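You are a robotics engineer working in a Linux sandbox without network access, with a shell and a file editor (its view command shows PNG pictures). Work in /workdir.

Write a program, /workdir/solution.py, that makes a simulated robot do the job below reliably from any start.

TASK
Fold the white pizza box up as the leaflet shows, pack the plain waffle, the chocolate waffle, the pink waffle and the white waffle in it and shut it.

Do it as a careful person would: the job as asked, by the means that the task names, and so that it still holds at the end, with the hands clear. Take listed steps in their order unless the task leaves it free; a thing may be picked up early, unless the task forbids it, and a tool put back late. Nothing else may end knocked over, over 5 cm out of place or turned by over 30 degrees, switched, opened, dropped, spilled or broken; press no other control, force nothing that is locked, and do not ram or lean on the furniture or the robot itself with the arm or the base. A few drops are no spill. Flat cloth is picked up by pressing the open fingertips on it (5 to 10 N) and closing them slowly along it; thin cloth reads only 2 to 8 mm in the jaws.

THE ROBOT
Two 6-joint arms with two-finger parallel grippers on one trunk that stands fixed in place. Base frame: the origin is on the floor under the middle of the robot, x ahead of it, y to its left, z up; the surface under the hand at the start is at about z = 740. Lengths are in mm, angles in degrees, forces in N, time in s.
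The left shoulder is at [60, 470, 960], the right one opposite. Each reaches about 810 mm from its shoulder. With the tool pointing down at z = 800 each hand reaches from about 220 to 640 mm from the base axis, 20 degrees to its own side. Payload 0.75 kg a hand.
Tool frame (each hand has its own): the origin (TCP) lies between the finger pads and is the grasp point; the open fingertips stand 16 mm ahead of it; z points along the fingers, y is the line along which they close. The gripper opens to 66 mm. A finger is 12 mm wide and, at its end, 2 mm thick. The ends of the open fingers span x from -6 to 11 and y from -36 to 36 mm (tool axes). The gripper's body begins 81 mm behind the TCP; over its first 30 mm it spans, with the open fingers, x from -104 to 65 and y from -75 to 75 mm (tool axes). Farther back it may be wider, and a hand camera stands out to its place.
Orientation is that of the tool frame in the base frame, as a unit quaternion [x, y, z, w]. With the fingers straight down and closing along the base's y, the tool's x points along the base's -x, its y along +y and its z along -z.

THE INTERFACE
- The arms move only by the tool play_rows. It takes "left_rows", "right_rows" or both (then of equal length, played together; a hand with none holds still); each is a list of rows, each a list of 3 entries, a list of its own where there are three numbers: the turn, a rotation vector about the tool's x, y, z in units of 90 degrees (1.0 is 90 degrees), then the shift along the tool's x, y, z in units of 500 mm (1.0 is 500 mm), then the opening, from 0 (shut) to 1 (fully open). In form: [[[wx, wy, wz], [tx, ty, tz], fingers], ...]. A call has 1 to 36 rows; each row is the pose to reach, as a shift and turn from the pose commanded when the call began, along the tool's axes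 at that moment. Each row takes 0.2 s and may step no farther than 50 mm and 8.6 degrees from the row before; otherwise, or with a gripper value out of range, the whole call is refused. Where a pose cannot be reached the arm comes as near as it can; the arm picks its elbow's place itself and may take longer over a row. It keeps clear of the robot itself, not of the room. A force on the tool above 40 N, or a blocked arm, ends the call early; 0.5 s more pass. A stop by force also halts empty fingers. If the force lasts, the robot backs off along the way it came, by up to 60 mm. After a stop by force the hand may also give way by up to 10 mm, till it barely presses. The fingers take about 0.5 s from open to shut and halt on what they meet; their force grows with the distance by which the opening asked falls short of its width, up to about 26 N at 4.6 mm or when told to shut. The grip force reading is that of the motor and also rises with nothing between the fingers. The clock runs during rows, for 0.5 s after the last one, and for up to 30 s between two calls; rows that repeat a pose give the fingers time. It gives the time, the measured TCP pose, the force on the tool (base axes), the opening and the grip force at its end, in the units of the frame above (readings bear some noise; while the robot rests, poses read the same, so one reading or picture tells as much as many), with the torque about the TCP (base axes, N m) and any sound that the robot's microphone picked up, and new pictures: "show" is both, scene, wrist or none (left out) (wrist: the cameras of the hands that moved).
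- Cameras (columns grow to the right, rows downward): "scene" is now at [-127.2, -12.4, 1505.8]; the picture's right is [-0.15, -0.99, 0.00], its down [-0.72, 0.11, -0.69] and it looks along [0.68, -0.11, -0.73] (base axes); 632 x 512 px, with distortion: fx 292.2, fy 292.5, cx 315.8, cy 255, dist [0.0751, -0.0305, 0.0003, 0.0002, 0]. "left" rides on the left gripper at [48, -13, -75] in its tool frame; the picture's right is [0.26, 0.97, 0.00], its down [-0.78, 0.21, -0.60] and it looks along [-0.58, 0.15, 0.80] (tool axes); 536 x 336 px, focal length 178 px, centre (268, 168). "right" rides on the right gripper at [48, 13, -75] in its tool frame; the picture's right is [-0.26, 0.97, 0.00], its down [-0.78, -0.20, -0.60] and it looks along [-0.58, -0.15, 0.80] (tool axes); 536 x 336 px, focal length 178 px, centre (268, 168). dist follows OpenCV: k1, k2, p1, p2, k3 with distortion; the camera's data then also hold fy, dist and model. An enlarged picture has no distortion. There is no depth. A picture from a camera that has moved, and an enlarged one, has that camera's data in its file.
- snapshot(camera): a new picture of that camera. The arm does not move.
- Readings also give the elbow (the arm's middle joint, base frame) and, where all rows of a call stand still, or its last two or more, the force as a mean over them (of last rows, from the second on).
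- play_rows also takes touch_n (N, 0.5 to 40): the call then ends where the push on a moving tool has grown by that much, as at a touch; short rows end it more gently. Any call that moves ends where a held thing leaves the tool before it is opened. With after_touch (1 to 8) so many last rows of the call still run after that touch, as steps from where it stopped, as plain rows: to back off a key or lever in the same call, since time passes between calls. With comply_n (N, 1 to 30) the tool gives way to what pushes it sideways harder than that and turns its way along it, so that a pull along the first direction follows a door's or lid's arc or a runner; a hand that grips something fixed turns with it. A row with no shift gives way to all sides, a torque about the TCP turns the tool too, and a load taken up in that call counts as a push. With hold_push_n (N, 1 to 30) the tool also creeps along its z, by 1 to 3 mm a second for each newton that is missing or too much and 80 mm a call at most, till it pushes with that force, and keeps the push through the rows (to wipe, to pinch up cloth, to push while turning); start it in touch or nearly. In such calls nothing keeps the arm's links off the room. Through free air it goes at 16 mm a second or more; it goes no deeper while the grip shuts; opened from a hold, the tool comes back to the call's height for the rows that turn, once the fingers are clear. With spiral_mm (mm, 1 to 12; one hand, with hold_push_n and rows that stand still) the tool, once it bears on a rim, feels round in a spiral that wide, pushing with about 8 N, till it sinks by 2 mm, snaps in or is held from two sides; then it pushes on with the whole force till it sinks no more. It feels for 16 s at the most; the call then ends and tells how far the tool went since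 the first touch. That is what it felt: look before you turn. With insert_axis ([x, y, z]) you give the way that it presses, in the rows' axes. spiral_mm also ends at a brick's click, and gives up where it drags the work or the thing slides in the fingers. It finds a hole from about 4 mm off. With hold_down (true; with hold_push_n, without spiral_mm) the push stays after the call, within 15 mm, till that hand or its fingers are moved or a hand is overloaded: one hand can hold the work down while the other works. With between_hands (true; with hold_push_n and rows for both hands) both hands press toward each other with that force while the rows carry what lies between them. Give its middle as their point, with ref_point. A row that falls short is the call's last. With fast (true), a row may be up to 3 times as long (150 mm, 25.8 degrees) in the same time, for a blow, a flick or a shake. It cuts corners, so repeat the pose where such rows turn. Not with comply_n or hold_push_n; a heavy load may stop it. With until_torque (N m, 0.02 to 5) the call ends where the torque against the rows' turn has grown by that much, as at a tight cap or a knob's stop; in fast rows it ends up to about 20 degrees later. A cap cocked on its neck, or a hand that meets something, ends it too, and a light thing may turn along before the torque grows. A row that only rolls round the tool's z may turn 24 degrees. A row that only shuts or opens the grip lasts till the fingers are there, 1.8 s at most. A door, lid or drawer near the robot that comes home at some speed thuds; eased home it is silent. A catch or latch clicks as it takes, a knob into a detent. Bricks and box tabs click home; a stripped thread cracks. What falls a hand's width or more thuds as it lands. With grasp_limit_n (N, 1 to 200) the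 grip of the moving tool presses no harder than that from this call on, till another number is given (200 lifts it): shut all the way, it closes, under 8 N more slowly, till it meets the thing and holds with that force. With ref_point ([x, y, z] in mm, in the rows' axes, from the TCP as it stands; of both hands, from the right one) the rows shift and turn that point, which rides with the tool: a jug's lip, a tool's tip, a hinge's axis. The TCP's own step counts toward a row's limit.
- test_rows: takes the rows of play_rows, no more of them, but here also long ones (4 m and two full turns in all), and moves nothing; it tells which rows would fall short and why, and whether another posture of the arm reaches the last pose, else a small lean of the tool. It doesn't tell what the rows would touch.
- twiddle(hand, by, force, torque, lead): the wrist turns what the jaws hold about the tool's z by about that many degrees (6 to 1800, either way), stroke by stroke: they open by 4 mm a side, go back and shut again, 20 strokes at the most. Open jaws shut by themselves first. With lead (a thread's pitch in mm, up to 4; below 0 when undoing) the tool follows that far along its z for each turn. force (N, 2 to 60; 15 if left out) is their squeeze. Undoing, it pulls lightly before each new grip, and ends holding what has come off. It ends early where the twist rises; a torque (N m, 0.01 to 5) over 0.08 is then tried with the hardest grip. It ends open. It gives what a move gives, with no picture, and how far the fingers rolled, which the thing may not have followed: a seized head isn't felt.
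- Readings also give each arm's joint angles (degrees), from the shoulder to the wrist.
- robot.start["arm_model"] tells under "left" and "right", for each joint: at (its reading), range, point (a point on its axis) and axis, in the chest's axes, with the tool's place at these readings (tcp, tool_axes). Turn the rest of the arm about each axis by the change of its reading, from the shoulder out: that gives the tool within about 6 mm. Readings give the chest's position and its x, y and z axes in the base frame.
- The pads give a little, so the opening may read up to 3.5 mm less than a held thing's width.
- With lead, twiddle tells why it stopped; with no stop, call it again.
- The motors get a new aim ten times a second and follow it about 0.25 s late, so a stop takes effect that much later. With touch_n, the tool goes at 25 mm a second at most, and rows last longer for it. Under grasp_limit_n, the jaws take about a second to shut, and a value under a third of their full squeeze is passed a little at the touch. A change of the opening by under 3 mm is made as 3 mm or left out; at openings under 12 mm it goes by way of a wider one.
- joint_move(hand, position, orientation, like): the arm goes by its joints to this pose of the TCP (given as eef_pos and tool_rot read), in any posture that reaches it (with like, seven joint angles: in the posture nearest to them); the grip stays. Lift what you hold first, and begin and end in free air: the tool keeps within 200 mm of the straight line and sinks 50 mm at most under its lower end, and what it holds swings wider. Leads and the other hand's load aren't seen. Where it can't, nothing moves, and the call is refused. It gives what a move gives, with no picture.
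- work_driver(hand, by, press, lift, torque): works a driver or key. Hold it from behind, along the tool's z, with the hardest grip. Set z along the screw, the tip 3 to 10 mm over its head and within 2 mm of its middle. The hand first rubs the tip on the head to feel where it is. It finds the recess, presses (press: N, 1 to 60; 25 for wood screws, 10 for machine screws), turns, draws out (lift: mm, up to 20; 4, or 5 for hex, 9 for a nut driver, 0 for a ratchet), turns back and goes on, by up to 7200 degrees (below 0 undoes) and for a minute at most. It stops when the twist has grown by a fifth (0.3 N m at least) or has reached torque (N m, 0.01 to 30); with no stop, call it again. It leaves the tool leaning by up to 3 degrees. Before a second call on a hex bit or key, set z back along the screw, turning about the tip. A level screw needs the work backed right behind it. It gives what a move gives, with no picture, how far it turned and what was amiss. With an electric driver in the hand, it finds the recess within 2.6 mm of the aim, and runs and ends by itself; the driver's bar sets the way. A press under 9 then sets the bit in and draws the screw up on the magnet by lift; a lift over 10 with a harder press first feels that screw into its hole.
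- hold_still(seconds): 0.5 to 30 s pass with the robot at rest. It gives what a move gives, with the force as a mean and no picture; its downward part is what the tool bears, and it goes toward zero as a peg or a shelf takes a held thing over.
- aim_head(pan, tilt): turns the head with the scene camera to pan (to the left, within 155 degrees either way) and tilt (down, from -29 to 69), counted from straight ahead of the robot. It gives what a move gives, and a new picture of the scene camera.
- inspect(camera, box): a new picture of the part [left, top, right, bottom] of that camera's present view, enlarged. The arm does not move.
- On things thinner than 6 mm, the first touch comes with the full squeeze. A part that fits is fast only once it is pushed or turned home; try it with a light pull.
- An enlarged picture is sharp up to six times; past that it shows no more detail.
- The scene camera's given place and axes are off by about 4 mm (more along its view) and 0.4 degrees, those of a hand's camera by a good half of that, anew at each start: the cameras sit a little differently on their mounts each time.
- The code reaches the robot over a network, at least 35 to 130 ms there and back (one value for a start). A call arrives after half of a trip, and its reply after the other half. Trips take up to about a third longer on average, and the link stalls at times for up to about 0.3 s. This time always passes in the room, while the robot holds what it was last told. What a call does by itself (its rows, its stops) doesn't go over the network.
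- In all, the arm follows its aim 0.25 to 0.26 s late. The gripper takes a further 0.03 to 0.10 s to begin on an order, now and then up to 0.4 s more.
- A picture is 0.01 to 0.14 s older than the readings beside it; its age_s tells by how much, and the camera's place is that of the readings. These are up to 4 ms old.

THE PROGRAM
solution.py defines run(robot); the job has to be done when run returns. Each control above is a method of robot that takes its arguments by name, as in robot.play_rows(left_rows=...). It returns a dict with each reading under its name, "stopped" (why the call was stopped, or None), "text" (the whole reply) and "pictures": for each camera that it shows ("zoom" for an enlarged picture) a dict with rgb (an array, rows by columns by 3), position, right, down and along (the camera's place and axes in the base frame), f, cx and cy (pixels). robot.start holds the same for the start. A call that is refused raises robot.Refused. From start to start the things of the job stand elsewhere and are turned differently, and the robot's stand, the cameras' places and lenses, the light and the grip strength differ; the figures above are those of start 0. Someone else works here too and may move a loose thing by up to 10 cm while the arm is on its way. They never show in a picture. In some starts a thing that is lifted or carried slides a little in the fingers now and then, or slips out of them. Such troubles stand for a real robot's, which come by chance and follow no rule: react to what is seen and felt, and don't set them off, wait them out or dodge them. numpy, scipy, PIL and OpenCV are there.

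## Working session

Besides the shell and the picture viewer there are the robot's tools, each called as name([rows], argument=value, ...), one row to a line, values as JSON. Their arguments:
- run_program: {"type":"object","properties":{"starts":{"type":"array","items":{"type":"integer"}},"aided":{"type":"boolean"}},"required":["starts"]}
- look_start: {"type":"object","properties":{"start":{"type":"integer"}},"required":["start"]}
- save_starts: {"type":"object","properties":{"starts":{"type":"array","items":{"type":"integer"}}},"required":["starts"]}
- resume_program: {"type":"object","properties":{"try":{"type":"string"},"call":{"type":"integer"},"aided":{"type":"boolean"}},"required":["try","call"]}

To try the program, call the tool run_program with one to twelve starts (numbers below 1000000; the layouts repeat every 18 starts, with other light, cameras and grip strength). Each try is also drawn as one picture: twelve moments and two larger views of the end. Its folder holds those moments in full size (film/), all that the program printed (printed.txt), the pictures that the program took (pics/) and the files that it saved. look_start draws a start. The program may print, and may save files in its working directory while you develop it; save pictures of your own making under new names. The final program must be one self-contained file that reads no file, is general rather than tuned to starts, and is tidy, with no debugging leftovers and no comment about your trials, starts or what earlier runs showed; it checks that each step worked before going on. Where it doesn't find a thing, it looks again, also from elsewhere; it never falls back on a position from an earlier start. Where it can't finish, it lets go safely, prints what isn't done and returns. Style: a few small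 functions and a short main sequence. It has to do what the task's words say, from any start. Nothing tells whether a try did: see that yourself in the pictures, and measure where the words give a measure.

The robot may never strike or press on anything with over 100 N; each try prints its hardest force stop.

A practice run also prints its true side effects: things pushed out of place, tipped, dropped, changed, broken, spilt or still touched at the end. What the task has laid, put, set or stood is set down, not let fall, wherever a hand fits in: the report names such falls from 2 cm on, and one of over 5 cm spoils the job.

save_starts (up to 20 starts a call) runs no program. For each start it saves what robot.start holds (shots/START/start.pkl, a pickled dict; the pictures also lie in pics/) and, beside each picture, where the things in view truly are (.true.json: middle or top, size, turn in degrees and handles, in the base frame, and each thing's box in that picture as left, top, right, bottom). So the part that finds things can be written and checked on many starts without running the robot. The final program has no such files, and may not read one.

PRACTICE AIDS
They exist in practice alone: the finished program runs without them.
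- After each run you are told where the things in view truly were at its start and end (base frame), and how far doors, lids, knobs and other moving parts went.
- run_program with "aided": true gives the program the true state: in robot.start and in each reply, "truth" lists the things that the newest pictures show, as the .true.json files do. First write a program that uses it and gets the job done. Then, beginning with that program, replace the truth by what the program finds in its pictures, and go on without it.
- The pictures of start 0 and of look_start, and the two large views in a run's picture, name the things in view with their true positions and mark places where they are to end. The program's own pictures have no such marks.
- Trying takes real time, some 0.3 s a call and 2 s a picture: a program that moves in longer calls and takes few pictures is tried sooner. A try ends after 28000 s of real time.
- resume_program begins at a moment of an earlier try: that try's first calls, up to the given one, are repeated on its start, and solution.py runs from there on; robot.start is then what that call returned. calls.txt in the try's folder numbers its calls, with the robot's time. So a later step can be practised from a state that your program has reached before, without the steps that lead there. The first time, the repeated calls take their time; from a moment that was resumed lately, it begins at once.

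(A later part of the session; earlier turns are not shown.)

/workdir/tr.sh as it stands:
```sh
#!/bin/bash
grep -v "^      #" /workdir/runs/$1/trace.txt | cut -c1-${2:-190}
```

```bash
cd /workdir; ls runs | tail -15; ls runs/073_start104 | head; ./tr.sh 073_start104 220 | sed -n '/STAGE.*call 559/,$p' | head -150
```

```text
072_start84
072_start85
072_start86
073_start104
073_start87
073_start88
073_start89
073_start90
073_start91
073_start92
073_start93
073_start94
073_start95
073_start96
073_start97
calls.txt
film
film.png
num.pkl
pics
printed.txt
solution.py
st120.pkl
st133.pkl
st157.pkl
STAGE 1_0 call 559 t=1132 pack all the waffles
    sight (array([-7., -4.,  2.]), np.float64(761.0))
   STOP #567 ['pack_one', 'next_one'] stopped in row 5 (right hand): the held thing left the tool; the commanded pose is now the measured one
  TROUBLE Slip stopped in row 5 (right hand): the held thing left the tool; the commanded pose is now the measured one @ next_one>pack_one>move>play>check
  LOOK #574 0.75 [385.6 -61.8 360.1] front=90 ledge=80 liner=100 back=28 flap=62 rs=89 rfe=88 rbe=89 rw=104 ls=89 lfe=88 lbe=88 lw=96 | off 
  LOOK #575 0.77 [385.8 -61.8 360. ] front=90 ledge=80 liner=100 back=27 flap=62 rs=89 rfe=88 rbe=88 rw=104 ls=89 lfe=88 lbe=88 lw=96 | off 
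  WAFFLES [array([ 774., -260.,   96.]), array([ 694., -266.,   92.]), array([ 604., -270.,   96.]), array([ 518., -274.,   92.])]
STAGE 1_1 call 576 t=1162 pack all the waffles
    sight (array([-7., -2., -1.]), np.float64(761.0))
    sight (array([-2., -2.,  0.]), np.float64(827.5))
  TROUBLE Trouble the right arm cannot reach [439. -25. 771.] @ next_one>pack_one>move>play>orders
  LOOK #592 0.72 [385.6 -61.8 360.1] front=90 ledge=80 liner=100 back=28 flap=62 rs=89 rfe=88 rbe=88 rw=104 ls=89 lfe=88 lbe=88 lw=96 | off 
  LOOK #593 0.76 [385.8 -61.9 360.1] front=90 ledge=80 liner=100 back=27 flap=62 rs=89 rfe=88 rbe=88 rw=104 ls=89 lfe=88 lbe=88 lw=96 | off 
  WAFFLES [array([ 774., -260.,   96.]), array([424., -16.,   4.]), array([ 604., -268.,   96.]), array([ 520., -274.,   92.])]
STAGE 1_2 call 594 t=1195 pack all the waffles
    sight (array([-6.,  0., -1.]), np.float64(761.0))
    sight (array([1., 0., 0.]), np.float64(827.5))
  LOOK #610 0.70 [385.3 -61.  359.7] front=90 ledge=80 liner=100 back=27 flap=62 rs=89 rfe=88 rbe=88 rw=104 ls=89 lfe=88 lbe=84 lw=96 | off 
  LOOK #611 0.70 [385.4 -61.2 359.7] front=90 ledge=80 liner=100 back=27 flap=62 rs=89 rfe=88 rbe=88 rw=104 ls=89 lfe=88 lbe=84 lw=96 | off 
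  LOOK #612 0.64 [386.7 -61.3 359.8] front=35 ledge=10 liner=21 back=27 flap=63 rs=91 rfe=81 rbe=87 rw=104 ls=87 lfe=82 lbe=83 lw=95 | off 
  WAFFLES [array([ 774., -260.,   96.]), array([424., -16.,   4.]), array([336., -22.,   0.]), array([ 520., -274.,   92.])]
STAGE 1_3 call 613 t=1230 pack all the waffles
    sight (array([-5., -1., -1.]), np.float64(771.0))
    sight (array([-1.,  1.,  1.]), np.float64(827.5))
  LOOK #629 0.70 [385.4 -62.3 359.5] front=90 ledge=80 liner=100 back=27 flap=62 rs=89 rfe=88 rbe=88 rw=104 ls=89 lfe=88 lbe=84 lw=95 | off 
  LOOK #630 0.71 [385.4 -62.2 359.5] front=90 ledge=80 liner=100 back=27 flap=62 rs=89 rfe=88 rbe=88 rw=104 ls=89 lfe=88 lbe=84 lw=95 | off 
  LOOK #631 0.66 [386.7 -62.1 359.6] front=59 back=27 flap=63 rs=91 rfe=80 rbe=88 rw=104 ls=87 lfe=82 lbe=84 lw=95 | off 
  WAFFLES [array([ 774., -260.,   96.]), array([424., -16.,   4.]), array([336., -24.,   0.]), array([428., -88.,   0.])]
STAGE 1_4 call 632 t=1270 pack all the waffles
  LOOK #640 0.72 [385.4 -62.2 359.5] front=90 ledge=80 liner=100 back=27 flap=62 rs=89 rfe=88 rbe=88 rw=104 ls=89 lfe=88 lbe=84 lw=96 | off 
  LOOK #641 0.71 [385.5 -62.2 359.5] front=90 ledge=80 liner=100 back=27 flap=62 rs=89 rfe=88 rbe=88 rw=104 ls=89 lfe=88 lbe=84 lw=96 | off 
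  WAFFLES [array([ 774., -260.,   96.]), array([424., -16.,   4.]), array([336., -24.,   0.]), array([428., -88.,   0.])]
STAGE 1_5 call 642 t=1298 pack all the waffles
  LOOK #650 0.72 [385.4 -62.2 359.5] front=90 ledge=80 liner=100 back=27 flap=62 rs=89 rfe=88 rbe=88 rw=104 ls=89 lfe=88 lbe=84 lw=96 | off 
  LOOK #651 0.71 [385.4 -62.2 359.5] front=90 ledge=80 liner=100 back=27 flap=62 rs=89 rfe=88 rbe=88 rw=104 ls=89 lfe=88 lbe=84 lw=96 | off 
  WAFFLES [array([ 772., -260.,   96.]), array([424., -16.,   4.]), array([336., -24.,   0.]), array([428., -88.,   0.])]
STAGE 1_6 call 652 t=1320 pack all the waffles
  LOOK #660 0.71 [385.3 -62.2 359.5] front=90 ledge=80 liner=100 back=27 flap=62 rs=89 rfe=88 rbe=88 rw=104 ls=89 lfe=88 lbe=84 lw=96 | off 
  LOOK #661 0.70 [385.5 -62.2 359.5] front=90 ledge=80 liner=100 back=27 flap=62 rs=89 rfe=88 rbe=88 rw=104 ls=89 lfe=88 lbe=84 lw=96 | off 
  LOOK #662 0.64 [386.7 -62.1 359.6] front=44 ledge=10 liner=18 back=27 flap=63 rs=91 rfe=79 rbe=88 rw=104 ls=87 lfe=82 lbe=84 lw=95 | off 
  WAFFLES [array([ 770., -262.,   96.]), array([424., -16.,   4.]), array([336., -24.,   0.]), array([428., -88.,   0.])]
STAGE 1_7 call 663 t=1341 pack all the waffles
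  LOOK #671 0.71 [385.4 -62.2 359.5] front=90 ledge=80 liner=100 back=27 flap=62 rs=89 rfe=88 rbe=88 rw=104 ls=89 lfe=88 lbe=84 lw=96 | off 
  LOOK #672 0.70 [385.4 -62.2 359.5] front=90 ledge=80 liner=100 back=27 flap=62 rs=89 rfe=88 rbe=88 rw=104 ls=89 lfe=88 lbe=84 lw=96 | off 
  LOOK #673 0.64 [386.7 -62.  359.6] front=17 ledge=10 liner=45 back=27 flap=63 rs=91 rfe=80 rbe=88 rw=104 ls=87 lfe=82 lbe=84 lw=95 | off 
  WAFFLES [array([ 770., -262.,   96.]), array([424., -16.,   4.]), array([336., -24.,   0.]), array([428., -88.,   0.])]
STAGE 1_8 call 674 t=1368 pack all the waffles
  LOOK #682 0.71 [385.3 -62.3 359.5] front=90 ledge=80 liner=100 back=27 flap=62 rs=89 rfe=88 rbe=88 rw=104 ls=89 lfe=88 lbe=84 lw=96 | off 
  LOOK #683 0.69 [385.5 -62.2 359.5] front=90 ledge=80 liner=100 back=27 flap=62 rs=89 rfe=88 rbe=88 rw=104 ls=89 lfe=88 lbe=84 lw=96 | off 
  LOOK #684 0.64 [386.7 -62.  359.6] front=37 ledge=10 liner=19 back=27 flap=63 rs=91 rfe=80 rbe=88 rw=104 ls=87 lfe=82 lbe=84 lw=95 | off 
  WAFFLES [array([ 768., -262.,   96.]), array([424., -16.,   4.]), array([336., -24.,   0.]), array([428., -88.,   0.])]
STAGE 1_9 call 685 t=1396 pack all the waffles
  LOOK #693 0.71 [385.4 -62.2 359.5] front=90 ledge=80 liner=100 back=27 flap=62 rs=89 rfe=88 rbe=88 rw=104 ls=89 lfe=88 lbe=83 lw=96 | off 
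  LOOK #694 0.70 [385.4 -62.2 359.5] front=90 ledge=80 liner=100 back=27 flap=62 rs=89 rfe=88 rbe=88 rw=104 ls=89 lfe=88 lbe=84 lw=96 | off 
  LOOK #695 0.64 [386.7 -62.  359.6] front=59 back=27 flap=63 rs=91 rfe=80 rbe=88 rw=104 ls=87 lfe=80 lbe=84 lw=95 | off 
  WAFFLES [array([ 760., -264.,   96.]), array([424., -16.,   4.]), array([336., -24.,   0.]), array([428., -88.,   0.])]
STAGE 1_10 call 696 t=1424 pack all the waffles
  LOOK #704 0.72 [385.4 -62.2 359.5] front=90 ledge=80 liner=100 back=27 flap=62 rs=89 rfe=88 rbe=88 rw=104 ls=89 lfe=88 lbe=84 lw=96 | off 
  LOOK #705 0.69 [385.4 -62.2 359.5] front=90 ledge=80 liner=100 back=27 flap=62 rs=89 rfe=88 rbe=88 rw=104 ls=89 lfe=88 lbe=84 lw=96 | off 
  LOOK #706 0.64 [386.7 -62.  359.6] front=38 ledge=10 liner=18 back=27 flap=63 rs=91 rfe=80 rbe=88 rw=104 ls=87 lfe=82 lbe=84 lw=95 | off 
  WAFFLES [array([ 760., -264.,   96.]), array([424., -16.,   4.]), array([336., -24.,   0.]), array([428., -88.,   0.])]
STAGE 1_11 call 707 t=1451 pack all the waffles
  LOOK #715 0.71 [385.4 -62.2 359.5] front=90 ledge=80 liner=100 back=27 flap=62 rs=89 rfe=88 rbe=88 rw=103 ls=89 lfe=88 lbe=84 lw=96 | off 
  LOOK #716 0.69 [385.4 -62.2 359.5] front=90 ledge=80 liner=100 back=27 flap=62 rs=89 rfe=88 rbe=88 rw=104 ls=89 lfe=88 lbe=84 lw=95 | off 
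  LOOK #717 0.65 [386.7 -62.  359.6] front=59 back=27 flap=63 rs=91 rfe=80 rbe=88 rw=104 ls=87 lfe=82 lbe=84 lw=95 | off 
  WAFFLES [array([ 758., -266.,   96.]), array([424., -16.,   4.]), array([336., -24.,   0.]), array([428., -88.,   0.])]
STAGE 1_12 call 718 t=1478 pack all the waffles
  LOOK #726 0.72 [385.4 -62.2 359.5] front=90 ledge=80 liner=100 back=27 flap=62 rs=89 rfe=88 rbe=88 rw=104 ls=89 lfe=88 lbe=84 lw=96 | off 
  LOOK #727 0.69 [385.4 -62.2 359.5] front=90 ledge=80 liner=100 back=27 flap=62 rs=89 rfe=88 rbe=88 rw=104 ls=89 lfe=88 lbe=84 lw=96 | off 
  WAFFLES [array([ 756., -266.,   96.]), array([424., -16.,   4.]), array([336., -24.,   0.]), array([428., -88.,   0.])]
STAGE 1_13 call 728 t=1506 pack all the waffles
  LOOK #736 0.70 [385.4 -62.2 359.5] front=90 ledge=80 liner=100 back=27 flap=62 rs=89 rfe=88 rbe=88 rw=104 ls=89 lfe=88 lbe=84 lw=96 | off 
  LOOK #737 0.70 [385.5 -62.2 359.5] front=90 ledge=80 liner=100 back=27 flap=62 rs=89 rfe=88 rbe=88 rw=104 ls=89 lfe=88 lbe=84 lw=95 | off 
  LOOK #738 0.66 [386.7 -62.1 359.6] front=59 back=27 flap=63 rs=91 rfe=80 rbe=88 rw=104 ls=87 lfe=82 lbe=84 lw=95 | off 
  WAFFLES [array([ 756., -266.,   96.]), array([424., -16.,   4.]), array([336., -24.,   0.]), array([428., -88.,   0.])]
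  TROUBLE Trouble could not pack all the waffles @ pack>achieve>achieve
END t=1527 calls=739 retries=['get left side off x2', 'get right side off x2', 'get left wing off x2', 'pack all waffles x14']
```

```bash
cd /workdir; cat dev/wrap.py; cat ev.py; cat src/07_*.py; cat q.py
```

```text
# ======== DEBUG WRAPPER
import pickle, sys, traceback, time
np.set_printoptions(precision=1, suppress=True, linewidth=220)
TR = open('trace.txt', 'w'); D = dict(calls=0, t=0, depth=0, stage=0, reply={}, skip=None, known={}); NUM = []
def say(*a, out=False):
    print(*a, file=TR, flush=True)
    if out: print(*a)
NAMES = {'front wall': 'front', 'wall top': 'ledge', 'inner wall': 'liner', 'back wall': 'back', 'right lid wing': 'right wing', 'left lid wing': 'left wing', 'lid flap': 'flap'}
def short(k): return ''.join(w[0] for w in k.split()) if ' ' in k else k
def folded(folds, least=1.5): return ' '.join(f"{short(k)}={v:.0f}" for k, v in folds.items() if abs(v) > least)
def true_state(r):
    T = {t['name'].replace('white pizza box', '').strip(): t for t in r.get('truth', []) if 'pizza' in t['name']}
    return T.get(''), {NAMES.get(k, k): t['now'] for k, t in T.items() if 'now' in t}
_call = Rig.call
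def _logged(self, control, **a):
    f = sys._getframe(1); who = []
    while f and len(who) < 2:
        if f.f_code.co_name not in ('play', 'move', 'jump', 'grip', 'zoom', 'glance', '<lambda>', 'w', 'face', '_logged'): who.append(f.f_code.co_name)
        f = f.f_back
    try: r = _call(self, control, **a)
    except Trouble as e:
        say('   REFUSED', control, who, e); raise
    D['calls'] += 1; D['reply'] = r; D['t'] = r.get('t', D['t']); D['who'] = who
    NUM.append((D['calls'], control, who, {m.name: (m.q, m.error.copy(), m.aim, m.told) for m in self.arms}, {k: v for k, v in r.items() if k not in ('pictures', 'text', 'truth')}))
    b, now = true_state(r) if r.get('pictures') else (None, {})
    changed = ' '.join(f'{short(k)}={v:.0f}' for k, v in now.items() if abs(D['known'].get(k, 0) - v) > 1.5); D['known'].update(now)
    moved = [m for m in self.arms if m.name + '_rows' in a or a.get('hand') == m.name]
    say(f"      #{D['calls']} {D['t']:.0f}s {control[:5]} {'<'.join(who)}", *[f"{m.name[0].upper()} tip{m.tip()} F{m.force.round()} w{m.width}" for m in moved], 'TRUE ' + changed if changed else '')
    if r.get('stopped'): say(f"   STOP #{D['calls']} {who}", r['stopped'][:110])
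    for line in r.get('text', '').split('\n'):
        if 'heard' in line or 'out of reach' in line: say(f"   TEXT #{D['calls']} {who}", line[:200])
    return r
Rig.call = _logged
_feasible = feasible
def feasible(o):
    say('    cost', sys._getframe(1).f_code.co_name, sys._getframe(2).f_code.co_name, round(min(o[0], 999)), [c.name if isinstance(c, Arm) else c if np.isscalar(c) else '.' for c in o[1:]])
    return _feasible(o)
_sighting = sighting
def sighting(rig, box, guesses, shift, yaw):
    seen, share = _sighting(rig, box, guesses, shift, yaw); b, now = true_state(D['reply'])
    off = folded({k: seen.folds[k] - v for k, v in now.items() if k in seen.folds}, 4)
    if b: off = f"{vec(*(seen.pose[:2] - b['centre'][:2]), wrap(seen.pose[2] - b['yaw']))} {off}"
    say(f"  LOOK #{D['calls']} {'wide ' if shift > 50 else ''}{share:.2f} {seen.pose} {folded(seen.folds)} | off {off}")
    return seen, share
_let_go = let_go
def let_go(rig):
    e = sys.exc_info()[1]
    if e: say('  TROUBLE', type(e).__name__, str(e)[:120], '@', '>'.join(f.name for f in traceback.extract_tb(e.__traceback__)[1:] if f.name not in ('<lambda>', 'w'))[:90])
    _let_go(rig)
def mark(r): return (round(float(r.get('t', D['t'])), 2), [round(float(v), 2) for v in r['pictures']['zoom']['position']] if 'zoom' in r.get('pictures', {}) else None)
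def save(rig, box):
    pickle.dump(dict(pose=box.pose, folds=box.folds, rig={k: getattr(rig, k) for k in ('head_error', 'white', 'clicks', 'ceiling')}, mark=mark(D['reply']),
                     scene={k: v for k, v in rig.scene.__dict__.items() if k not in ('rgb', 'light', 'paleness')},
                     arms=[(a.error, a.told, a.aim, a.mount, a.q, a.width) for a in rig.arms], calls=D['calls'], waffles=D.get('waffles')), open(f"st{D['calls']}.pkl", 'wb'))
_achieve = achieve
def achieve(rig, box, goal, done, act, guesses=(), tries=4):
    n = [0]
    def w(tried):
        n[0] += 1; save(rig, box)
        say(f"STAGE {D['depth']}_{tried} call {D['calls']} t={D['t']:.0f} {goal}")
        if STOP_AT and STOP_AT in goal: raise SystemExit
        act(tried)
    D['depth'] += 1
    try: _achieve(rig, box, goal, done, w, guesses, tries)
    finally:
        D['depth'] -= 1
        if n[0] > 1: D.setdefault('retries', []).append(f"{' '.join(goal.replace('the ', '').split()[:4])} x{n[0]}")
_find = find_waffles
def find_waffles(rig):
    if D['skip']: D['skip'] = None; return D['waffles']
    found = _find(rig); D.setdefault('waffles', found); say('  WAFFLES', found); return found
_sight = sight_waffle
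def sight_waffle(rig, arm, pose, tops, least):
    seen = _sight(rig, arm, pose, tops, least); say('    sight', seen and (seen[0] - pose, seen[1])); return seen
_set_up, _run = set_up, run
def set_up(rig):
    S = D['skip']
    if not S: return _set_up(rig)
    rig.__dict__.update(S['rig']); rig.scene.__dict__.update(S['scene']); D['calls'] = S['calls']; D['waffles'] = S['waffles']
    for a, s in zip(rig.arms, S['arms']): a.error, a.told, a.aim, a.mount, a.q, a.width = s
    return Box(S['pose'], **S['folds'] | {k: 90 for k in PANELS if 'ear' in k and rig.clicks})
def run(robot):
    stand = robot
    if 'scene' not in robot.start['pictures']:
        import glob
        D['reply'] = robot.start
        m = mark(robot.start); q0 = Arm.__new__(Arm); J = np.r_[robot.start['left_joint angles'], robot.start['right_joint angles']][[0, 1, 3, 4, 5, 6, 7, 8, 10, 11, 12, 13]]
        far = lambda S: 0.1 * min(abs(S['mark'][0] - m[0]), 1) + (10 * np.abs(np.subtract(S['mark'][1], m[1])).max() if m[1] and S['mark'][1] else 0) + np.abs(np.r_[S['arms'][0][4], S['arms'][1][4]] - J).max()
        D['skip'] = min((S for S in (pickle.load(open(f, 'rb')) for f in sorted(glob.glob('/workdir/runs/*/st[0-9]*.pkl'))[::-1] if '_' not in f.split('/')[-1]) if 'mark' in S), key=far)
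        print('resumed', m, D['skip']['mark'], D['skip']['calls'], round(far(D['skip']), 1))
        assert far(D['skip']) < 1.5
        class Stand:
            start = pickle.load(open('/workdir/shots/16/start.pkl', 'rb'))
            def __getattr__(self, k): return getattr(robot, k)
        stand = Stand()
    try: _run(stand)
    except SystemExit: pass
    finally:
        pickle.dump(NUM, open('num.pkl', 'wb')); say(f"END t={D['t']:.0f} calls={D['calls']} retries={D.get('retries')}", out=True)
import re,glob,sys,numpy as np
for r in sorted(glob.glob('runs/0[5-9][0-9]_start*/trace.txt')):
    if r[5:8] < sys.argv[1]: continue
    L=open(r).read().split('\n'); W=[np.array([[float(x) for x in a.split(',')] for a in re.findall(r'array\(\[(.*?)\]\)',l)]) for l in L if 'WAFFLES' in l]
    out=[]
    if len(W)>1 and W[0].shape==W[1].shape:
        d=np.abs(W[0]-W[1])[:,:2].max()
        if d>6: out.append(f'waffle moved {d:.0f}')
    S=[l for l in L if l.startswith('    sight')]
    big=[l.strip()[6:40] for l in S if 'None' in l or np.abs([float(x) for x in re.search(r'\[(.*?)\]',l)[1].split(',')]).max()>5]
    if big: out.append(big)
    T=[l.strip()[:80] for l in L if 'TROUBLE' in l and 'pack_one' in l]
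    if T: out.append(T)
    first=[]
    for l in L:
        if l.startswith('STAGE'): break
        m=re.match(r'  LOOK #(\d+) (wide )?(\S+) \[(.*?)\]',l)
        if m: first.append(list(map(float,m[4].split())))
    if len(first)>1 and np.ptp(first,axis=0).max()>2: out.append(('box moved in set-up',first))
    wide=[l.split()[1] for l in L if 'LOOK' in l and 'wide' in l]
    if wide: out.append(('wide',wide[:4]))
    if out: print(r[5:-10], *out)


# ---------------------------------------------------------------- choosing how a hand comes at its work

HAND = np.array([(0, 52, -97, 24), (0, -52, -97, 24), (0, 0, -105, 38), (-72, 0, -100, 34),
                 (46, 0, -92, 22), (-30, 0, -140, 40), (0, 0, -150, 40), (0, 0, -200, 42)], float)
SLANTS = [vec(x, y, 1) for x, y in product(np.tan(np.radians(np.arange(-44, 45, 11))), repeat=2) if np.hypot(x, y) < 1.1]


def bulk(arm, q, p, R, width=0, push=None):
    """The hand and the forearm as balls (x, y, z, radius)."""
    upper = turn(UP, arm.side * q[0]) @ turn(Y, q[1])
    elbow, wrist = arm.shoulder + upper @ vec(60, 0, 300), p - 200 * R[:, 2]
    hand = np.vstack([HAND, (0, width / 2, -55, 28), (0, -width / 2, -55, 28)])
    forearm = [(*(wrist + t * (elbow - wrist)), 40) for t in (0.2, 0.4, 0.6)]
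    return np.vstack([np.column_stack([p + hand[:, :3] @ R.T, hand[:, 3]]), forearm])


def bulk_along(arm, poses):
    return np.vstack([bulk(arm, arm.joints(*pose[:2]), *pose[:2]) for pose in poses])


def gap(balls, others):
    return (np.linalg.norm(balls[:, None, :3] - others[:, :3], axis=2) - balls[:, 3:] - others[:, 3]).min()


def awkwardness(arm, poses, card=None, other=None, room=18):
    """How hard the poses are on the arm, and how near they bring it to the robot, the table, the card and the other arm."""
    joints = [arm.joints(p, R) for p, R, *_ in poses]
    if any(q is None for q in joints):
        return np.inf
    low, high = np.min(joints, 0), np.abs(joints).max(0)
    balls = np.vstack([bulk(arm, q, *pose[:2]) for pose, q in zip(poses, joints)])
    asked = np.vstack([bulk(arm, q, *arm.motor_pose(q), *pose[2:]) for pose, q in zip(poses, joints)])
    spare = (np.linalg.norm(np.maximum(asked[:, [0, 2]] - PLATFORM, 0), axis=1) - asked[:, 3]).min() - room - arm.caution
    height = balls[:, 2] - balls[:, 3] - TABLE
    wanting = [3 * (22 - low[4]), 62 - low[2], high[5] - 130, high[3] - 90, high[4] - 105,
               -4 * spare, -20 * (spare + 8), 4 * (15 - height.min())]
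    if card is not None:
        offsets = (balls[:, None, :3] - card) ** 2
        astray = offsets[..., :2].sum(2).min(1) > 60 ** 2    # beside the box other things may lie
        wanting += [3 * (8 - (np.sqrt(offsets.sum(2).min(1)) - balls[:, 3]).min()), 3 * (40 - height[astray].min(initial=40))]
    if other is not None:
        wanting.append(2 * (35 - gap(balls, other)))
    return np.maximum(wanting, 0).sum()


def cheapest(options):
    """Of options (cost, ...), the one that costs least."""
    return min(options, key=lambda option: option[0])


def feasible(option):
    if option[0] > 200:
        raise Trouble("there is no way for the hand to get there")
    return option[1:]


def easiest(choices, cost):
    return feasible(cheapest((cost(*choice), *choice) for choice in choices))


def tip_at(point, R):
    """The pose with the shut fingertips at a point, or as low as they come over the card there."""
    return vec(*point[:2], max(point[2], TABLE + CARD + droop(R))) - R @ fingertip(), R


def approach(arm, box, points, behind=None, other=None, room=18):
    """The cost and the poses of the shut hand along points, leaning by the vectors `behind` (degrees) if it can."""
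    card, each = box.rims(), np.arange(len(points))
    keys = np.unique(np.linspace(0, each[-1], 4).round().astype(int))

    def cost(k, slant, closing):
        upright = 0.25 * np.degrees(np.arccos(unit(slant)[2]))
        back = 0 if behind is None else sum(max(0, np.linalg.norm(b) - np.degrees(np.arctan(slant @ unit(b))))
                                           for b in behind[k] if b.any())
        return upright + back + awkwardness(arm, [tip_at(points[k], attitude(-slant, closing))], card, other, room)

    def course(closing):
        chosen = np.array([min(SLANTS, key=lambda slant: cost(k, slant, closing)) for k in keys])
        slants = np.column_stack([np.interp(each, keys, part) for part in chosen.T])
        return (max(cost(k, slants[k], closing) for k in each),
                [tip_at(point, attitude(-slant, closing)) for point, slant in zip(points, slants)])
    return cheapest(course(box.way(d, None)) for d in (X, -X, Y, -Y))


def pin(arm, box, points, other):
    """The cost and the pose of pressing shut fingertips on one of these points, out of the other arm's way."""
    options = [approach(arm, box, [point], other=other, room=36) for point in points]
    return cheapest((cost + 3 * k, poses[0]) for k, (cost, poses) in enumerate(options))
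import pickle,glob,sys,numpy as np
exec(''.join(open(f).read() for f in sorted(glob.glob('/workdir/src/*.py'))))
np.set_printoptions(precision=1,suppress=True,linewidth=200)
start=pickle.load(open('/workdir/shots/16/start.pkl','rb'))
def states(run):
    return sorted((pickle.load(open(f,'rb')) for f in glob.glob(f'/workdir/runs/{run}/st*.pkl')),key=lambda s:s['calls'])
def boxes(run):
    import re
    LONG={(''.join(w[0] for w in k.split()) if ' ' in k else k):k for k in PANELS}
    return [(int(m.group(1)),Box(vec(*map(float,m.group(3).split())),**{LONG[a]:float(b) for a,b in (x.split('=') for x in m.group(4).split())})) for m in (re.match(r'  LOOK #(\d+) (?:wide )?(\S+) \[(.*?)\] (.*)\|',l) for l in open(f'/workdir/runs/{run}/trace.txt')) if m]
def calls(run):
    S=boxes(run); A={n:Arm(n,start) for n in ('left','right')}
    for k,c,who,arms,r in pickle.load(open(f'/workdir/runs/{run}/num.pkl','rb')):
        for n,a in A.items(): a.q,a.error,a.aim,a.told=arms[n]; a.width=r.get(n+'_gripper_width',a.width); a.force=vec(*r.get(n+'_ft_force',a.force))
        s=[b for c_,b in S if c_<k]
        yield k,c,who,A,r,(s[-1] if s else None)
def local(b,p): return turn(UP,b.pose[2]).T@(p-vec(*b.pose[:2],TABLE))
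```

```bash
cd /workdir; sed -n '/STAGE 1_4 call 632/,/STAGE 1_10/p' runs/073_start104/trace.txt | grep -v LOOK | cut -c1-170 | head -80; echo; sed -n '/pack all the waffles/,$p' runs/072_start86/trace.txt | grep -E 'draw_nearer|WAFFLES|STAGE|sight' | cut -c1-170 | head -60
```

```text
STAGE 1_4 call 632 t=1270 pack all the waffles
      #633 1282s joint come_down<draw_nearer R tip[ 704.3 -289.4  946.8] F[-8. -2. -1.] w58.0 
      #634 1286s play_ come_down<draw_nearer R tip[ 761.1 -263.1  780.8] F[-8. -3.  3.] w0.0 
      #635 1288s play_ come_down<draw_nearer R tip[ 762.  -263.4  774.5] F[3. 1. 2.] w0.0 
      #636 1289s play_ draw_nearer<next_one R tip[ 751.9 -266.6  772.7] F[14.  5. -4.] w0.0 
      #637 1292s play_ draw_nearer<next_one R tip[ 655.3 -294.6  771.9] F[ 7.  2. -4.] w0.0 
      #638 1296s play_ rise<draw_nearer R tip[ 605.7 -319.4  931.5] F[ 7.  2. -2.] w0.0 
      #639 1298s joint park<look R tip[ 293.4 -399.3  996.3] F[4. 2. 1.] w0.0 
      #640 1298s inspe sighting<sighting 
      #641 1298s inspe sighting<sighting 
      #642 1298s inspe find_waffles<find_waffles 
  WAFFLES [array([ 774., -260.,   96.]), array([424., -16.,   4.]), array([336., -24.,   0.]), array([428., -88.,   0.])]
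STAGE 1_5 call 642 t=1298 pack all the waffles
      #643 1304s joint come_down<draw_nearer R tip[ 704.1 -289.3  947.7] F[-8. -2. -1.] w0.0 
      #644 1308s play_ come_down<draw_nearer R tip[ 762.4 -263.   782.9] F[-5. -1.  2.] w0.0 
      #645 1309s play_ come_down<draw_nearer R tip[ 760.4 -265.4  770.1] F[-7. -2.  2.] w0.0 
      #646 1311s play_ draw_nearer<next_one R tip[ 752.6 -266.2  770.4] F[14.  4. -4.] w0.0 
      #647 1314s play_ draw_nearer<next_one R tip[ 655.6 -294.   769.3] F[ 8.  2. -4.] w0.0 
      #648 1318s play_ rise<draw_nearer R tip[ 605.4 -318.3  931.2] F[ 6.  3. -1.] w0.0 
      #649 1320s joint park<look R tip[ 293.3 -399.2  997.1] F[5. 1. 1.] w0.0 
      #650 1320s inspe sighting<sighting 
      #651 1320s inspe sighting<sighting 
      #652 1320s inspe find_waffles<find_waffles 
  WAFFLES [array([ 772., -260.,   96.]), array([424., -16.,   4.]), array([336., -24.,   0.]), array([428., -88.,   0.])]
STAGE 1_6 call 652 t=1320 pack all the waffles
      #653 1325s joint come_down<draw_nearer R tip[ 702.5 -289.2  947.2] F[-9. -1. -0.] w0.0 
      #654 1329s play_ come_down<draw_nearer R tip[ 756.9 -263.   776.8] F[-9. -3.  3.] w0.0 
      #655 1330s play_ come_down<draw_nearer R tip[ 759.2 -263.2  769.7] F[-12.  -3.   4.] w0.0 
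      #656 1332s play_ draw_nearer<next_one R tip[ 750.4 -266.4  770.4] F[13.  4. -4.] w0.0 
      #657 1335s play_ draw_nearer<next_one R tip[ 652.5 -296.6  769.5] F[ 8.  3. -5.] w0.0 
      #658 1339s play_ rise<draw_nearer R tip[ 605.4 -317.9  931.9] F[ 7.  3. -2.] w0.0 
      #659 1341s joint park<look R tip[ 293.6 -399.2  996.9] F[4. 0. 1.] w0.0 
      #660 1341s inspe sighting<sighting 
      #661 1341s inspe sighting<sighting 
      #662 1341s inspe sighting<sighting 
      #663 1341s inspe find_waffles<find_waffles 
  WAFFLES [array([ 770., -262.,   96.]), array([424., -16.,   4.]), array([336., -24.,   0.]), array([428., -88.,   0.])]
STAGE 1_7 call 663 t=1341 pack all the waffles
      #664 1353s joint come_down<draw_nearer R tip[ 700.4 -291.7  946.9] F[-7. -2. -0.] w0.0 
      #665 1356s play_ come_down<draw_nearer R tip[ 756.1 -264.3  781. ] F[-8. -1.  2.] w0.0 
      #666 1358s play_ come_down<draw_nearer R tip[ 755.7 -265.8  770.8] F[-11.  -3.   2.] w0.0 
      #667 1359s play_ draw_nearer<next_one R tip[ 748.2 -268.1  772.7] F[14.  5. -4.] w0.0 
      #668 1362s play_ draw_nearer<next_one R tip[ 651.3 -295.3  772.1] F[ 8.  2. -4.] w0.0 
      #669 1366s play_ rise<draw_nearer R tip[ 602.  -319.7  931.6] F[ 7.  2. -1.] w0.0 
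      #670 1368s joint park<look R tip[ 293.6 -399.   996.8] F[4. 1. 1.] w0.0 
      #671 1368s inspe sighting<sighting 
      #672 1368s inspe sighting<sighting 
      #673 1368s inspe sighting<sighting 
      #674 1368s inspe find_waffles<find_waffles 
  WAFFLES [array([ 770., -262.,   96.]), array([424., -16.,   4.]), array([336., -24.,   0.]), array([428., -88.,   0.])]
STAGE 1_8 call 674 t=1368 pack all the waffles
      #675 1381s joint come_down<draw_nearer R tip[ 699.8 -291.2  947. ] F[-8. -2. -0.] w0.0 
      #676 1384s play_ come_down<draw_nearer R tip[ 755.9 -264.7  776.9] F[-11.  -2.   2.] w0.0 
      #677 1386s play_ come_down<draw_nearer R tip[ 757.5 -265.6  770.1] F[-9. -2.  3.] w0.0 
      #678 1387s play_ draw_nearer<next_one R tip[ 748.9 -269.1  770.4] F[13.  4. -4.] w0.0 
      #679 1390s play_ draw_nearer<next_one R tip[ 651.9 -297.9  770.2] F[ 6.  2. -4.] w0.0 
      #680 1394s play_ rise<draw_nearer R tip[ 603.1 -319.   930.9] F[ 7.  4. -1.] w0.0 
      #681 1396s joint park<look R tip[ 293.8 -398.9  996.6] F[4. 1. 2.] w0.0 
      #682 1396s inspe sighting<sighting 
      #683 1396s inspe sighting<sighting 
      #684 1396s inspe sighting<sighting 
      #685 1396s inspe find_waffles<find_waffles 
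  WAFFLES [array([ 768., -262.,   96.]), array([424., -16.,   4.]), array([336., -24.,   0.]), array([428., -88.,   0.])]
STAGE 1_9 call 685 t=1396 pack all the waffles
      #686 1408s joint come_down<draw_nearer R tip[ 698.3 -292.3  947.1] F[-7. -2. -1.] w0.0 
      #687 1412s play_ come_down<draw_nearer R tip[ 755.5 -265.6  776. ] F[-8. -2.  3.] w0.0 
      #688 1413s play_ come_down<draw_nearer R tip[ 756.4 -265.9  769.6] F[-5. -2.  3.] w0.0 
      #689 1414s play_ draw_nearer<next_one R tip[ 746.6 -268.7  770.2] F[13.  5. -4.] w0.0 
      #690 1418s play_ draw_nearer<next_one R tip[ 648.9 -297.3  768.8] F[ 6.  4. -5.] w0.0 
      #691 1422s play_ rise<draw_nearer R tip[ 600.6 -320.8  931.8] F[ 7.  2. -1.] w0.0 
      #692 1424s joint park<look R tip[ 293.4 -398.8  996.9] F[4. 1. 1.] w0.0 
      #693 1424s inspe sighting<sighting 
      #694 1424s inspe sighting<sighting 
      #695 1424s inspe sighting<sighting 
      #696 1424s inspe find_waffles<find_waffles 
  WAFFLES [array([ 760., -264.,   96.]), array([424., -16.,   4.]), array([336., -24.,   0.]), array([428., -88.,   0.])]
STAGE 1_10 call 696 t=1424 pack all the waffles

STAGE 1_0 call 637 t=1244 pack all the waffles
      #640 1253s snaps sight_waffle<sight_waffle TRUE rfe=90
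    sight (array([-5., -1.,  1.]), np.float64(771.0))
      #646 1267s snaps sight_waffle<sight_waffle TRUE rbe=88 rs=90 back=28 ledge=83 liner=96 front=90 lbe=86 rw=100
    sight (array([-1., -1., -1.]), np.float64(827.5))
      #653 1278s inspe sighting<sighting 
      #654 1278s inspe sighting<sighting 
      #655 1278s inspe sighting<sighting 
  WAFFLES [array([ 766., -266.,   96.]), array([412., -20.,   0.]), array([ 596., -274.,   96.]), array([ 512., -278.,   92.])]
STAGE 1_1 call 656 t=1278 pack all the waffles
      #659 1292s snaps sight_waffle<sight_waffle 
    sight (array([-3.,  0., -1.]), np.float64(771.0))
      #665 1306s snaps sight_waffle<sight_waffle TRUE ls=89 lfe=90
    sight (array([1., 0., 0.]), np.float64(827.5))
      #672 1318s inspe sighting<sighting 
      #673 1318s inspe sighting<sighting 
      #674 1318s inspe sighting<sighting 
  WAFFLES [array([ 766., -266.,   96.]), array([410., -20.,   0.]), array([322., -22.,   0.]), array([ 512., -278.,   92.])]
STAGE 1_2 call 675 t=1318 pack all the waffles
      #678 1331s snaps sight_waffle<sight_waffle 
    sight (array([-2.,  0., -1.]), np.float64(771.0))
      #684 1344s snaps sight_waffle<sight_waffle TRUE lbe=82
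    sight (array([0., 1., 1.]), np.float64(827.5))
      #691 1356s inspe sighting<sighting 
      #692 1356s inspe sighting<sighting 
      #693 1356s inspe sighting<sighting 
  WAFFLES [array([ 766., -266.,   96.]), array([412., -22.,   0.]), array([322., -24.,   0.]), array([408., -88.,   0.])]
STAGE 1_3 call 694 t=1356 pack all the waffles
      #695 1367s joint come_down<draw_nearer R tip[ 696.7 -294.9  952.1] F[-9. -1. -0.] w58.2 
      #696 1371s play_ come_down<draw_nearer R tip[ 751.4 -269.8  778.3] F[-6. -2.  1.] w0.0 
      #697 1372s play_ come_down<draw_nearer R tip[ 755.3 -268.8  775.7] F[-3. -1.  3.] w0.0 
      #698 1373s play_ draw_nearer<next_one R tip[ 745.9 -271.3  775.8] F[13.  4. -3.] w0.0 
      #699 1376s play_ draw_nearer<next_one R tip[ 646.5 -300.5  770.6] F[ 7.  2. -3.] w0.0 
      #700 1380s play_ rise<draw_nearer R tip[ 598.3 -323.3  935.5] F[ 8.  2. -1.] w0.0 
      #702 1382s inspe sighting<sighting 
      #703 1382s inspe sighting<sighting 
      #704 1382s inspe sighting<sighting 
  WAFFLES [array([ 754., -270.,   96.]), array([412., -22.,   0.]), array([322., -24.,   0.]), array([408., -88.,   0.])]
STAGE 1_4 call 705 t=1382 pack all the waffles
      #706 1393s joint come_down<draw_nearer R tip[ 683.8 -299.2  951. ] F[-7. -1. -0.] w0.0 
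      #707 1397s play_ come_down<draw_nearer R tip[ 742.4 -273.8  779.9] F[0. 0. 1.] w0.0 
      #708 1398s play_ come_down<draw_nearer R tip[ 741.2 -273.   773.2] F[-10.  -2.   5.] w0.0 
      #709 1399s play_ draw_nearer<next_one R tip[ 733.9 -276.1  775.4] F[12.  3. -3.] w0.0 
      #710 1402s play_ draw_nearer<next_one R tip[ 634.5 -303.2  769.4] F[ 7.  2. -5.] w0.0 
      #711 1406s play_ rise<draw_nearer R tip[ 586.2 -327.3  936.2] F[ 6.  1. -2.] w0.0 
      #713 1408s inspe sighting<sighting 
      #714 1408s inspe sighting<sighting 
      #715 1408s inspe sighting<sighting 
  WAFFLES [array([ 730., -276.,   96.]), array([412., -22.,   0.]), array([322., -24.,   0.]), array([408., -88.,   0.])]
STAGE 1_5 call 716 t=1408 pack all the waffles
      #717 1419s joint come_down<draw_nearer R tip[ 660.  -305.4  950.3] F[-6. -1. -0.] w0.0 
      #718 1423s play_ come_down<draw_nearer R tip[ 715.8 -280.   775.8] F[-5. -1.  3.] w0.0 
      #719 1424s play_ come_down<draw_nearer R tip[ 719.1 -278.6  773.9] F[-5. -2.  4.] w0.0 
      #720 1426s play_ draw_nearer<next_one R tip[ 710.7 -281.1  774.6] F[10.  3. -2.] w0.0 
      #721 1429s play_ draw_nearer<next_one R tip[ 611.3 -312.1  768.1] F[ 7.  3. -4.] w0.0 
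      #722 1433s play_ rise<draw_nearer R tip[ 561.9 -334.1  935.3] F[ 7.  1. -2.] w0.0 
      #724 1435s inspe sighting<sighting 
      #725 1435s inspe sighting<sighting 
      #726 1435s inspe sighting<sighting 
  WAFFLES [array([ 700., -284.,   96.]), array([412., -22.,   0.]), array([322., -24.,   0.]), array([408., -88.,   0.])]
```

```bash
cd /workdir; cat src/02_*.py src/06_*.py; ls shots | head -40; ls shots/14; cat runs/073_start104/printed.txt | tail -30
```

```text
# ---------------------------------------------------------------- cameras

class View:
    """A picture with its camera."""

    def __init__(self, picture):
        self.rgb = picture["rgb"]
        self.place = vec(*picture["position"])
        self.axes = np.column_stack([picture[k] for k in ("right", "down", "along")])
        self.focal = vec(picture["f"], picture.get("fy", picture["f"]))
        self.centre = vec(picture["cx"], picture["cy"])
        self.bend = (0, 0) if picture.get("dist") is None else picture["dist"][:2]
        self.size = vec(*self.rgb.shape[1::-1])
        self.light = gaussian_filter(np.log(self.rgb[..., 2] + 15.0), 0.7)
        self.paleness = self.light - 0.6 * gaussian_filter(np.log(self.rgb[..., 0] + 15.0), 0.7)

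    def seen_from(self, place, axes):
        other = copy.copy(self)
        other.place, other.axes = place, axes
        return other

    def nudged(self, by):
        return self.seen_from(self.place + by[:3], spin(by[3:]) @ self.axes)

    def pixel(self, points):
        d = (points - self.place) @ self.axes
        xy = d[..., :2] / np.maximum(d[..., 2:], 1)
        r2 = (xy ** 2).sum(-1, keepdims=True)
        return xy * (1 + self.bend[0] * r2 + self.bend[1] * r2 ** 2) * self.focal + self.centre

    def shows(self, pixels, margin=3):
        return ((pixels > margin) & (pixels < self.size - 1 - margin)).all(-1)

    def from_above(self, xs, ys, z):
        """The picture laid out on the level plane at height z, rows along xs and columns along ys."""
        grid = np.stack(np.broadcast_arrays(xs[:, None], ys[None], z), -1)
        return cv2.remap(self.rgb, self.pixel(grid).astype(np.float32), None, cv2.INTER_LINEAR)

    def normals(self, points, along, outward):
        """Where points of edges lie in the picture, and the way across each edge there."""
        at = self.pixel(points)
        tangent = unit(self.pixel(points + 0.5 * along) - at + 1e-9)
        across = tangent[:, ::-1] * [1, -1]
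        side = np.sign(((self.pixel(points + 0.5 * outward) - at) * across).sum(1, keepdims=True))
        return at, across * side

    def edges(self, at, across, reach, image=None):
        """The nearby places where the picture falls from light to dark, and which of them were found."""
        steps = np.linspace(-reach, reach, 33)
        line = at[:, None] + across[:, None] * steps[:, None]
        image = self.light if image is None else image
        drop = sample(image, line - 0.8 * across[:, None]) - sample(image, line + 0.8 * across[:, None])
        lit = np.exp(sample(self.light, line - 2 * across[:, None]))
        best = (drop * lit ** 1.5).argmax(1)
        each = np.arange(len(at))
        return line[each, best], (drop[each, best] > 0.04) & (best > 0) & (best < 32) & self.shows(at)


def sample(image, pixels):
    return map_coordinates(image, [pixels[..., 1], pixels[..., 0]], order=1, mode="nearest")


def misses(view, points, found, across):
    return ((view.pixel(points) - found) * across).sum(1)




# ---------------------------------------------------------------- measuring the robot against the blank

VIEWPOINTS = [(0.0, 55.0), (-18.0, 48.0), (18.0, 62.0)]
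SIGHTS = [(-110, 120, 10, 0, 0), (110, 110, 25, 20, 45), (0, 150, 15, -30, -50),
          (-60, 100, 30, 35, -80), (70, 100, 25, -35, 80), (20, 130, 5, 0, 20)]
LIKELY_ERROR = np.r_[[3.0] * 6, [8.0] * 3, [0.4] * 3, [2.5] * 3, [0.3] * 3]


def park(rig):
    for arm in rig.arms:
        place = vec(290, -400 * arm.side, 1010)
        if np.linalg.norm(arm.aim[0] - place) > 1:
            rig.jump(arm, place, leaning(15 * arm.side, 10))


def fingers_in(view):
    """Where the dark fingers hide the picture of a hand's camera."""
    dark = (cv2.GaussianBlur(view.rgb, (0, 0), 1).max(2) < 0.42 * np.percentile(view.rgb, 90)).astype(np.uint8)
    dark[:100] = 0
    return cv2.dilate(cv2.morphologyEx(dark, cv2.MORPH_OPEN, np.ones((7, 7))), np.ones((13, 13)))


def sighted_rim(view, pose, span):
    """The blank's edges as found by a camera that may be turned by `span` from its given axes."""
    edge, hidden = rim_at(pose), fingers_in(view)
    at, across = view.normals(*edge)
    near = view.shows(at, -20)
    rays = (edge[0][near] - view.place) @ view.axes
    grid = np.stack(np.meshgrid(*[np.arange(-span, span + 0.1)] * 3), -1).reshape(-1, 3)
    turned = rays @ spin(grid)
    at = turned[..., :2] / np.maximum(turned[..., 2:], 1) * view.focal + view.centre
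    light = gaussian_filter(view.light, 1.3)
    drop = np.clip(sample(light, at - 2.5 * across[near]) - sample(light, at + 2.5 * across[near]), -0.3, 0.3)
    nudge = np.r_[0, 0, 0, view.axes @ grid[(drop * view.shows(at) * (sample(hidden, at) == 0)).sum(1).argmax()]]
    for reach in (7, 4, 2.5, 2):
        at, across = view.nudged(nudge).normals(*edge)
        found, ok = view.edges(at, across, reach)
        ok &= sample(hidden, at) == 0
        seen = edge[0][ok], found[ok], across[ok]
        fit = least_squares(lambda n: np.r_[misses(view.nudged(n), *seen), n * ([0.03] * 3 + [0.1] * 3)], nudge,
                            loss="cauchy", f_scale=max(0.4, reach / 5))
        nudge = fit.x
    return seen, (np.abs(fit.fun) < 0.8).sum()


def fit_arm(arm, sights):
    """Sets the arm's error to what best explains its pictures; gives the share of edge points that agree."""
    def residuals(error, scale):
        off = np.concatenate([misses(arm.camera(view, q, error), *seen) for view, q, seen in sights])
        return np.r_[np.sign(off) * scale * np.sqrt(np.log1p((off / scale) ** 2)), 0.5 * error / LIKELY_ERROR]
    for scale in (3, 0.5):
        fit = least_squares(residuals, arm.error, x_scale=LIKELY_ERROR, args=(scale,), max_nfev=30)
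        arm.error = fit.x
    return np.mean(np.abs(fit.fun) < 0.56)


def show_blank(rig, arm, pose, aside, height, lean, swing, roll):
    """A picture of the blank from the hand's camera, and the motor angles that go with it."""
    p = placed(pose, (0, 66, height)) + (-70, aside - 40 * arm.side, 0)
    R = leaning(bearing(p - arm.shoulder) + swing, lean, roll)
    while arm.joints(p, R) is None or arm.joints(p, R)[2] < 50:
        p[:2] += 20 * unit(arm.shoulder - p)[:2]
    rig.jump(arm, p, R)
    rig.call("hold_still", seconds=0.5)
    return rig.glance(arm), arm.q


def calibrate(arm, pose, shots):
    """Tells whether one error of the arm explains all its pictures of the blank."""
    for span in (7, 4, 1):
        matches = [(view, q, *sighted_rim(arm.camera(view, q), pose, span)) for view, q in shots]
        sights = [match[:3] for match in matches if match[3] > 60]
        if len(sights) < 4:
            return False
        agreement = fit_arm(arm, sights)
    return agreement > 0.75


def fit_head(view, pose):
    """The blank's pose and the camera's nudge that best explain a picture, and the share of the outline that agrees."""
    best = np.r_[pose, np.zeros(6)]
    for reach in (5, 3, 2):
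        at, across = view.nudged(best[3:]).normals(*rim_at(best[:3]))
        found, ok = view.edges(at, across, reach)
        fit = least_squares(lambda v: np.r_[misses(view.nudged(v[3:]), placed(v[:3], BLANK_RIM[0][ok]), found[ok], across[ok]),
                                            v[3:] * ([0.25] * 3 + [3] * 3)], best, loss="cauchy", f_scale=reach / 5)
        best = fit.x
    return best[:3], best[3:], (np.abs(fit.fun[:-6]) < 1.2).sum() / len(at)


def survey(rig):
    """Finds the flat blank, and corrects the scene camera by the blank's known size."""
    for viewpoint in VIEWPOINTS:
        rig.face(*viewpoint)
        pose = fit_rim(rig.scene, rough_blank(rig.scene), (3, 2))
        view = rig.zoom(rim_at(pose)[0])
        pose, nudge, share = fit_head(view, fit_rim(view, pose, (8, 4, 2)))
        if share > 0.6:
            rig.head_error = nudge.reshape(2, 3) @ rig.scene.axes
            return Box(pose)
    raise Trouble("the flat box cannot be found")


def set_up(rig):
    """Finds the box and measures both arms against it, again if it was moved meanwhile."""
    park(rig)
    box = survey(rig)
    rig.white = np.median(rig.scene.from_above(*(c + np.arange(-40.0, 40) for c in box.pose[:2]), TABLE + CARD), (0, 1))
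    look(rig, box)
    for arm in rig.arms:
        for varied in (1, -1, 0.6, -0.6):
            before, arm.error = box.pose, np.zeros(18)
            shots = [show_blank(rig, arm, before, aside * varied, *rest) for aside, *rest in SIGHTS]
            look(rig, box)
            if np.abs(box.pose - before).max() < 1.5 and calibrate(arm, before, shots):
                break
        else:
            raise Trouble(f"the {arm.name} arm cannot be measured")
    return box
0
1
10
11
12
13
14
15
16
17
2
3
4
5
6
7
8
9
pics
start.pkl
Stopped: could not pack all the waffles. Not done: packing the waffles, shutting the box.
END t=1527 calls=739 retries=['get left side off x2', 'get right side off x2', 'get left wing off x2', 'pack all waffles x14']
```

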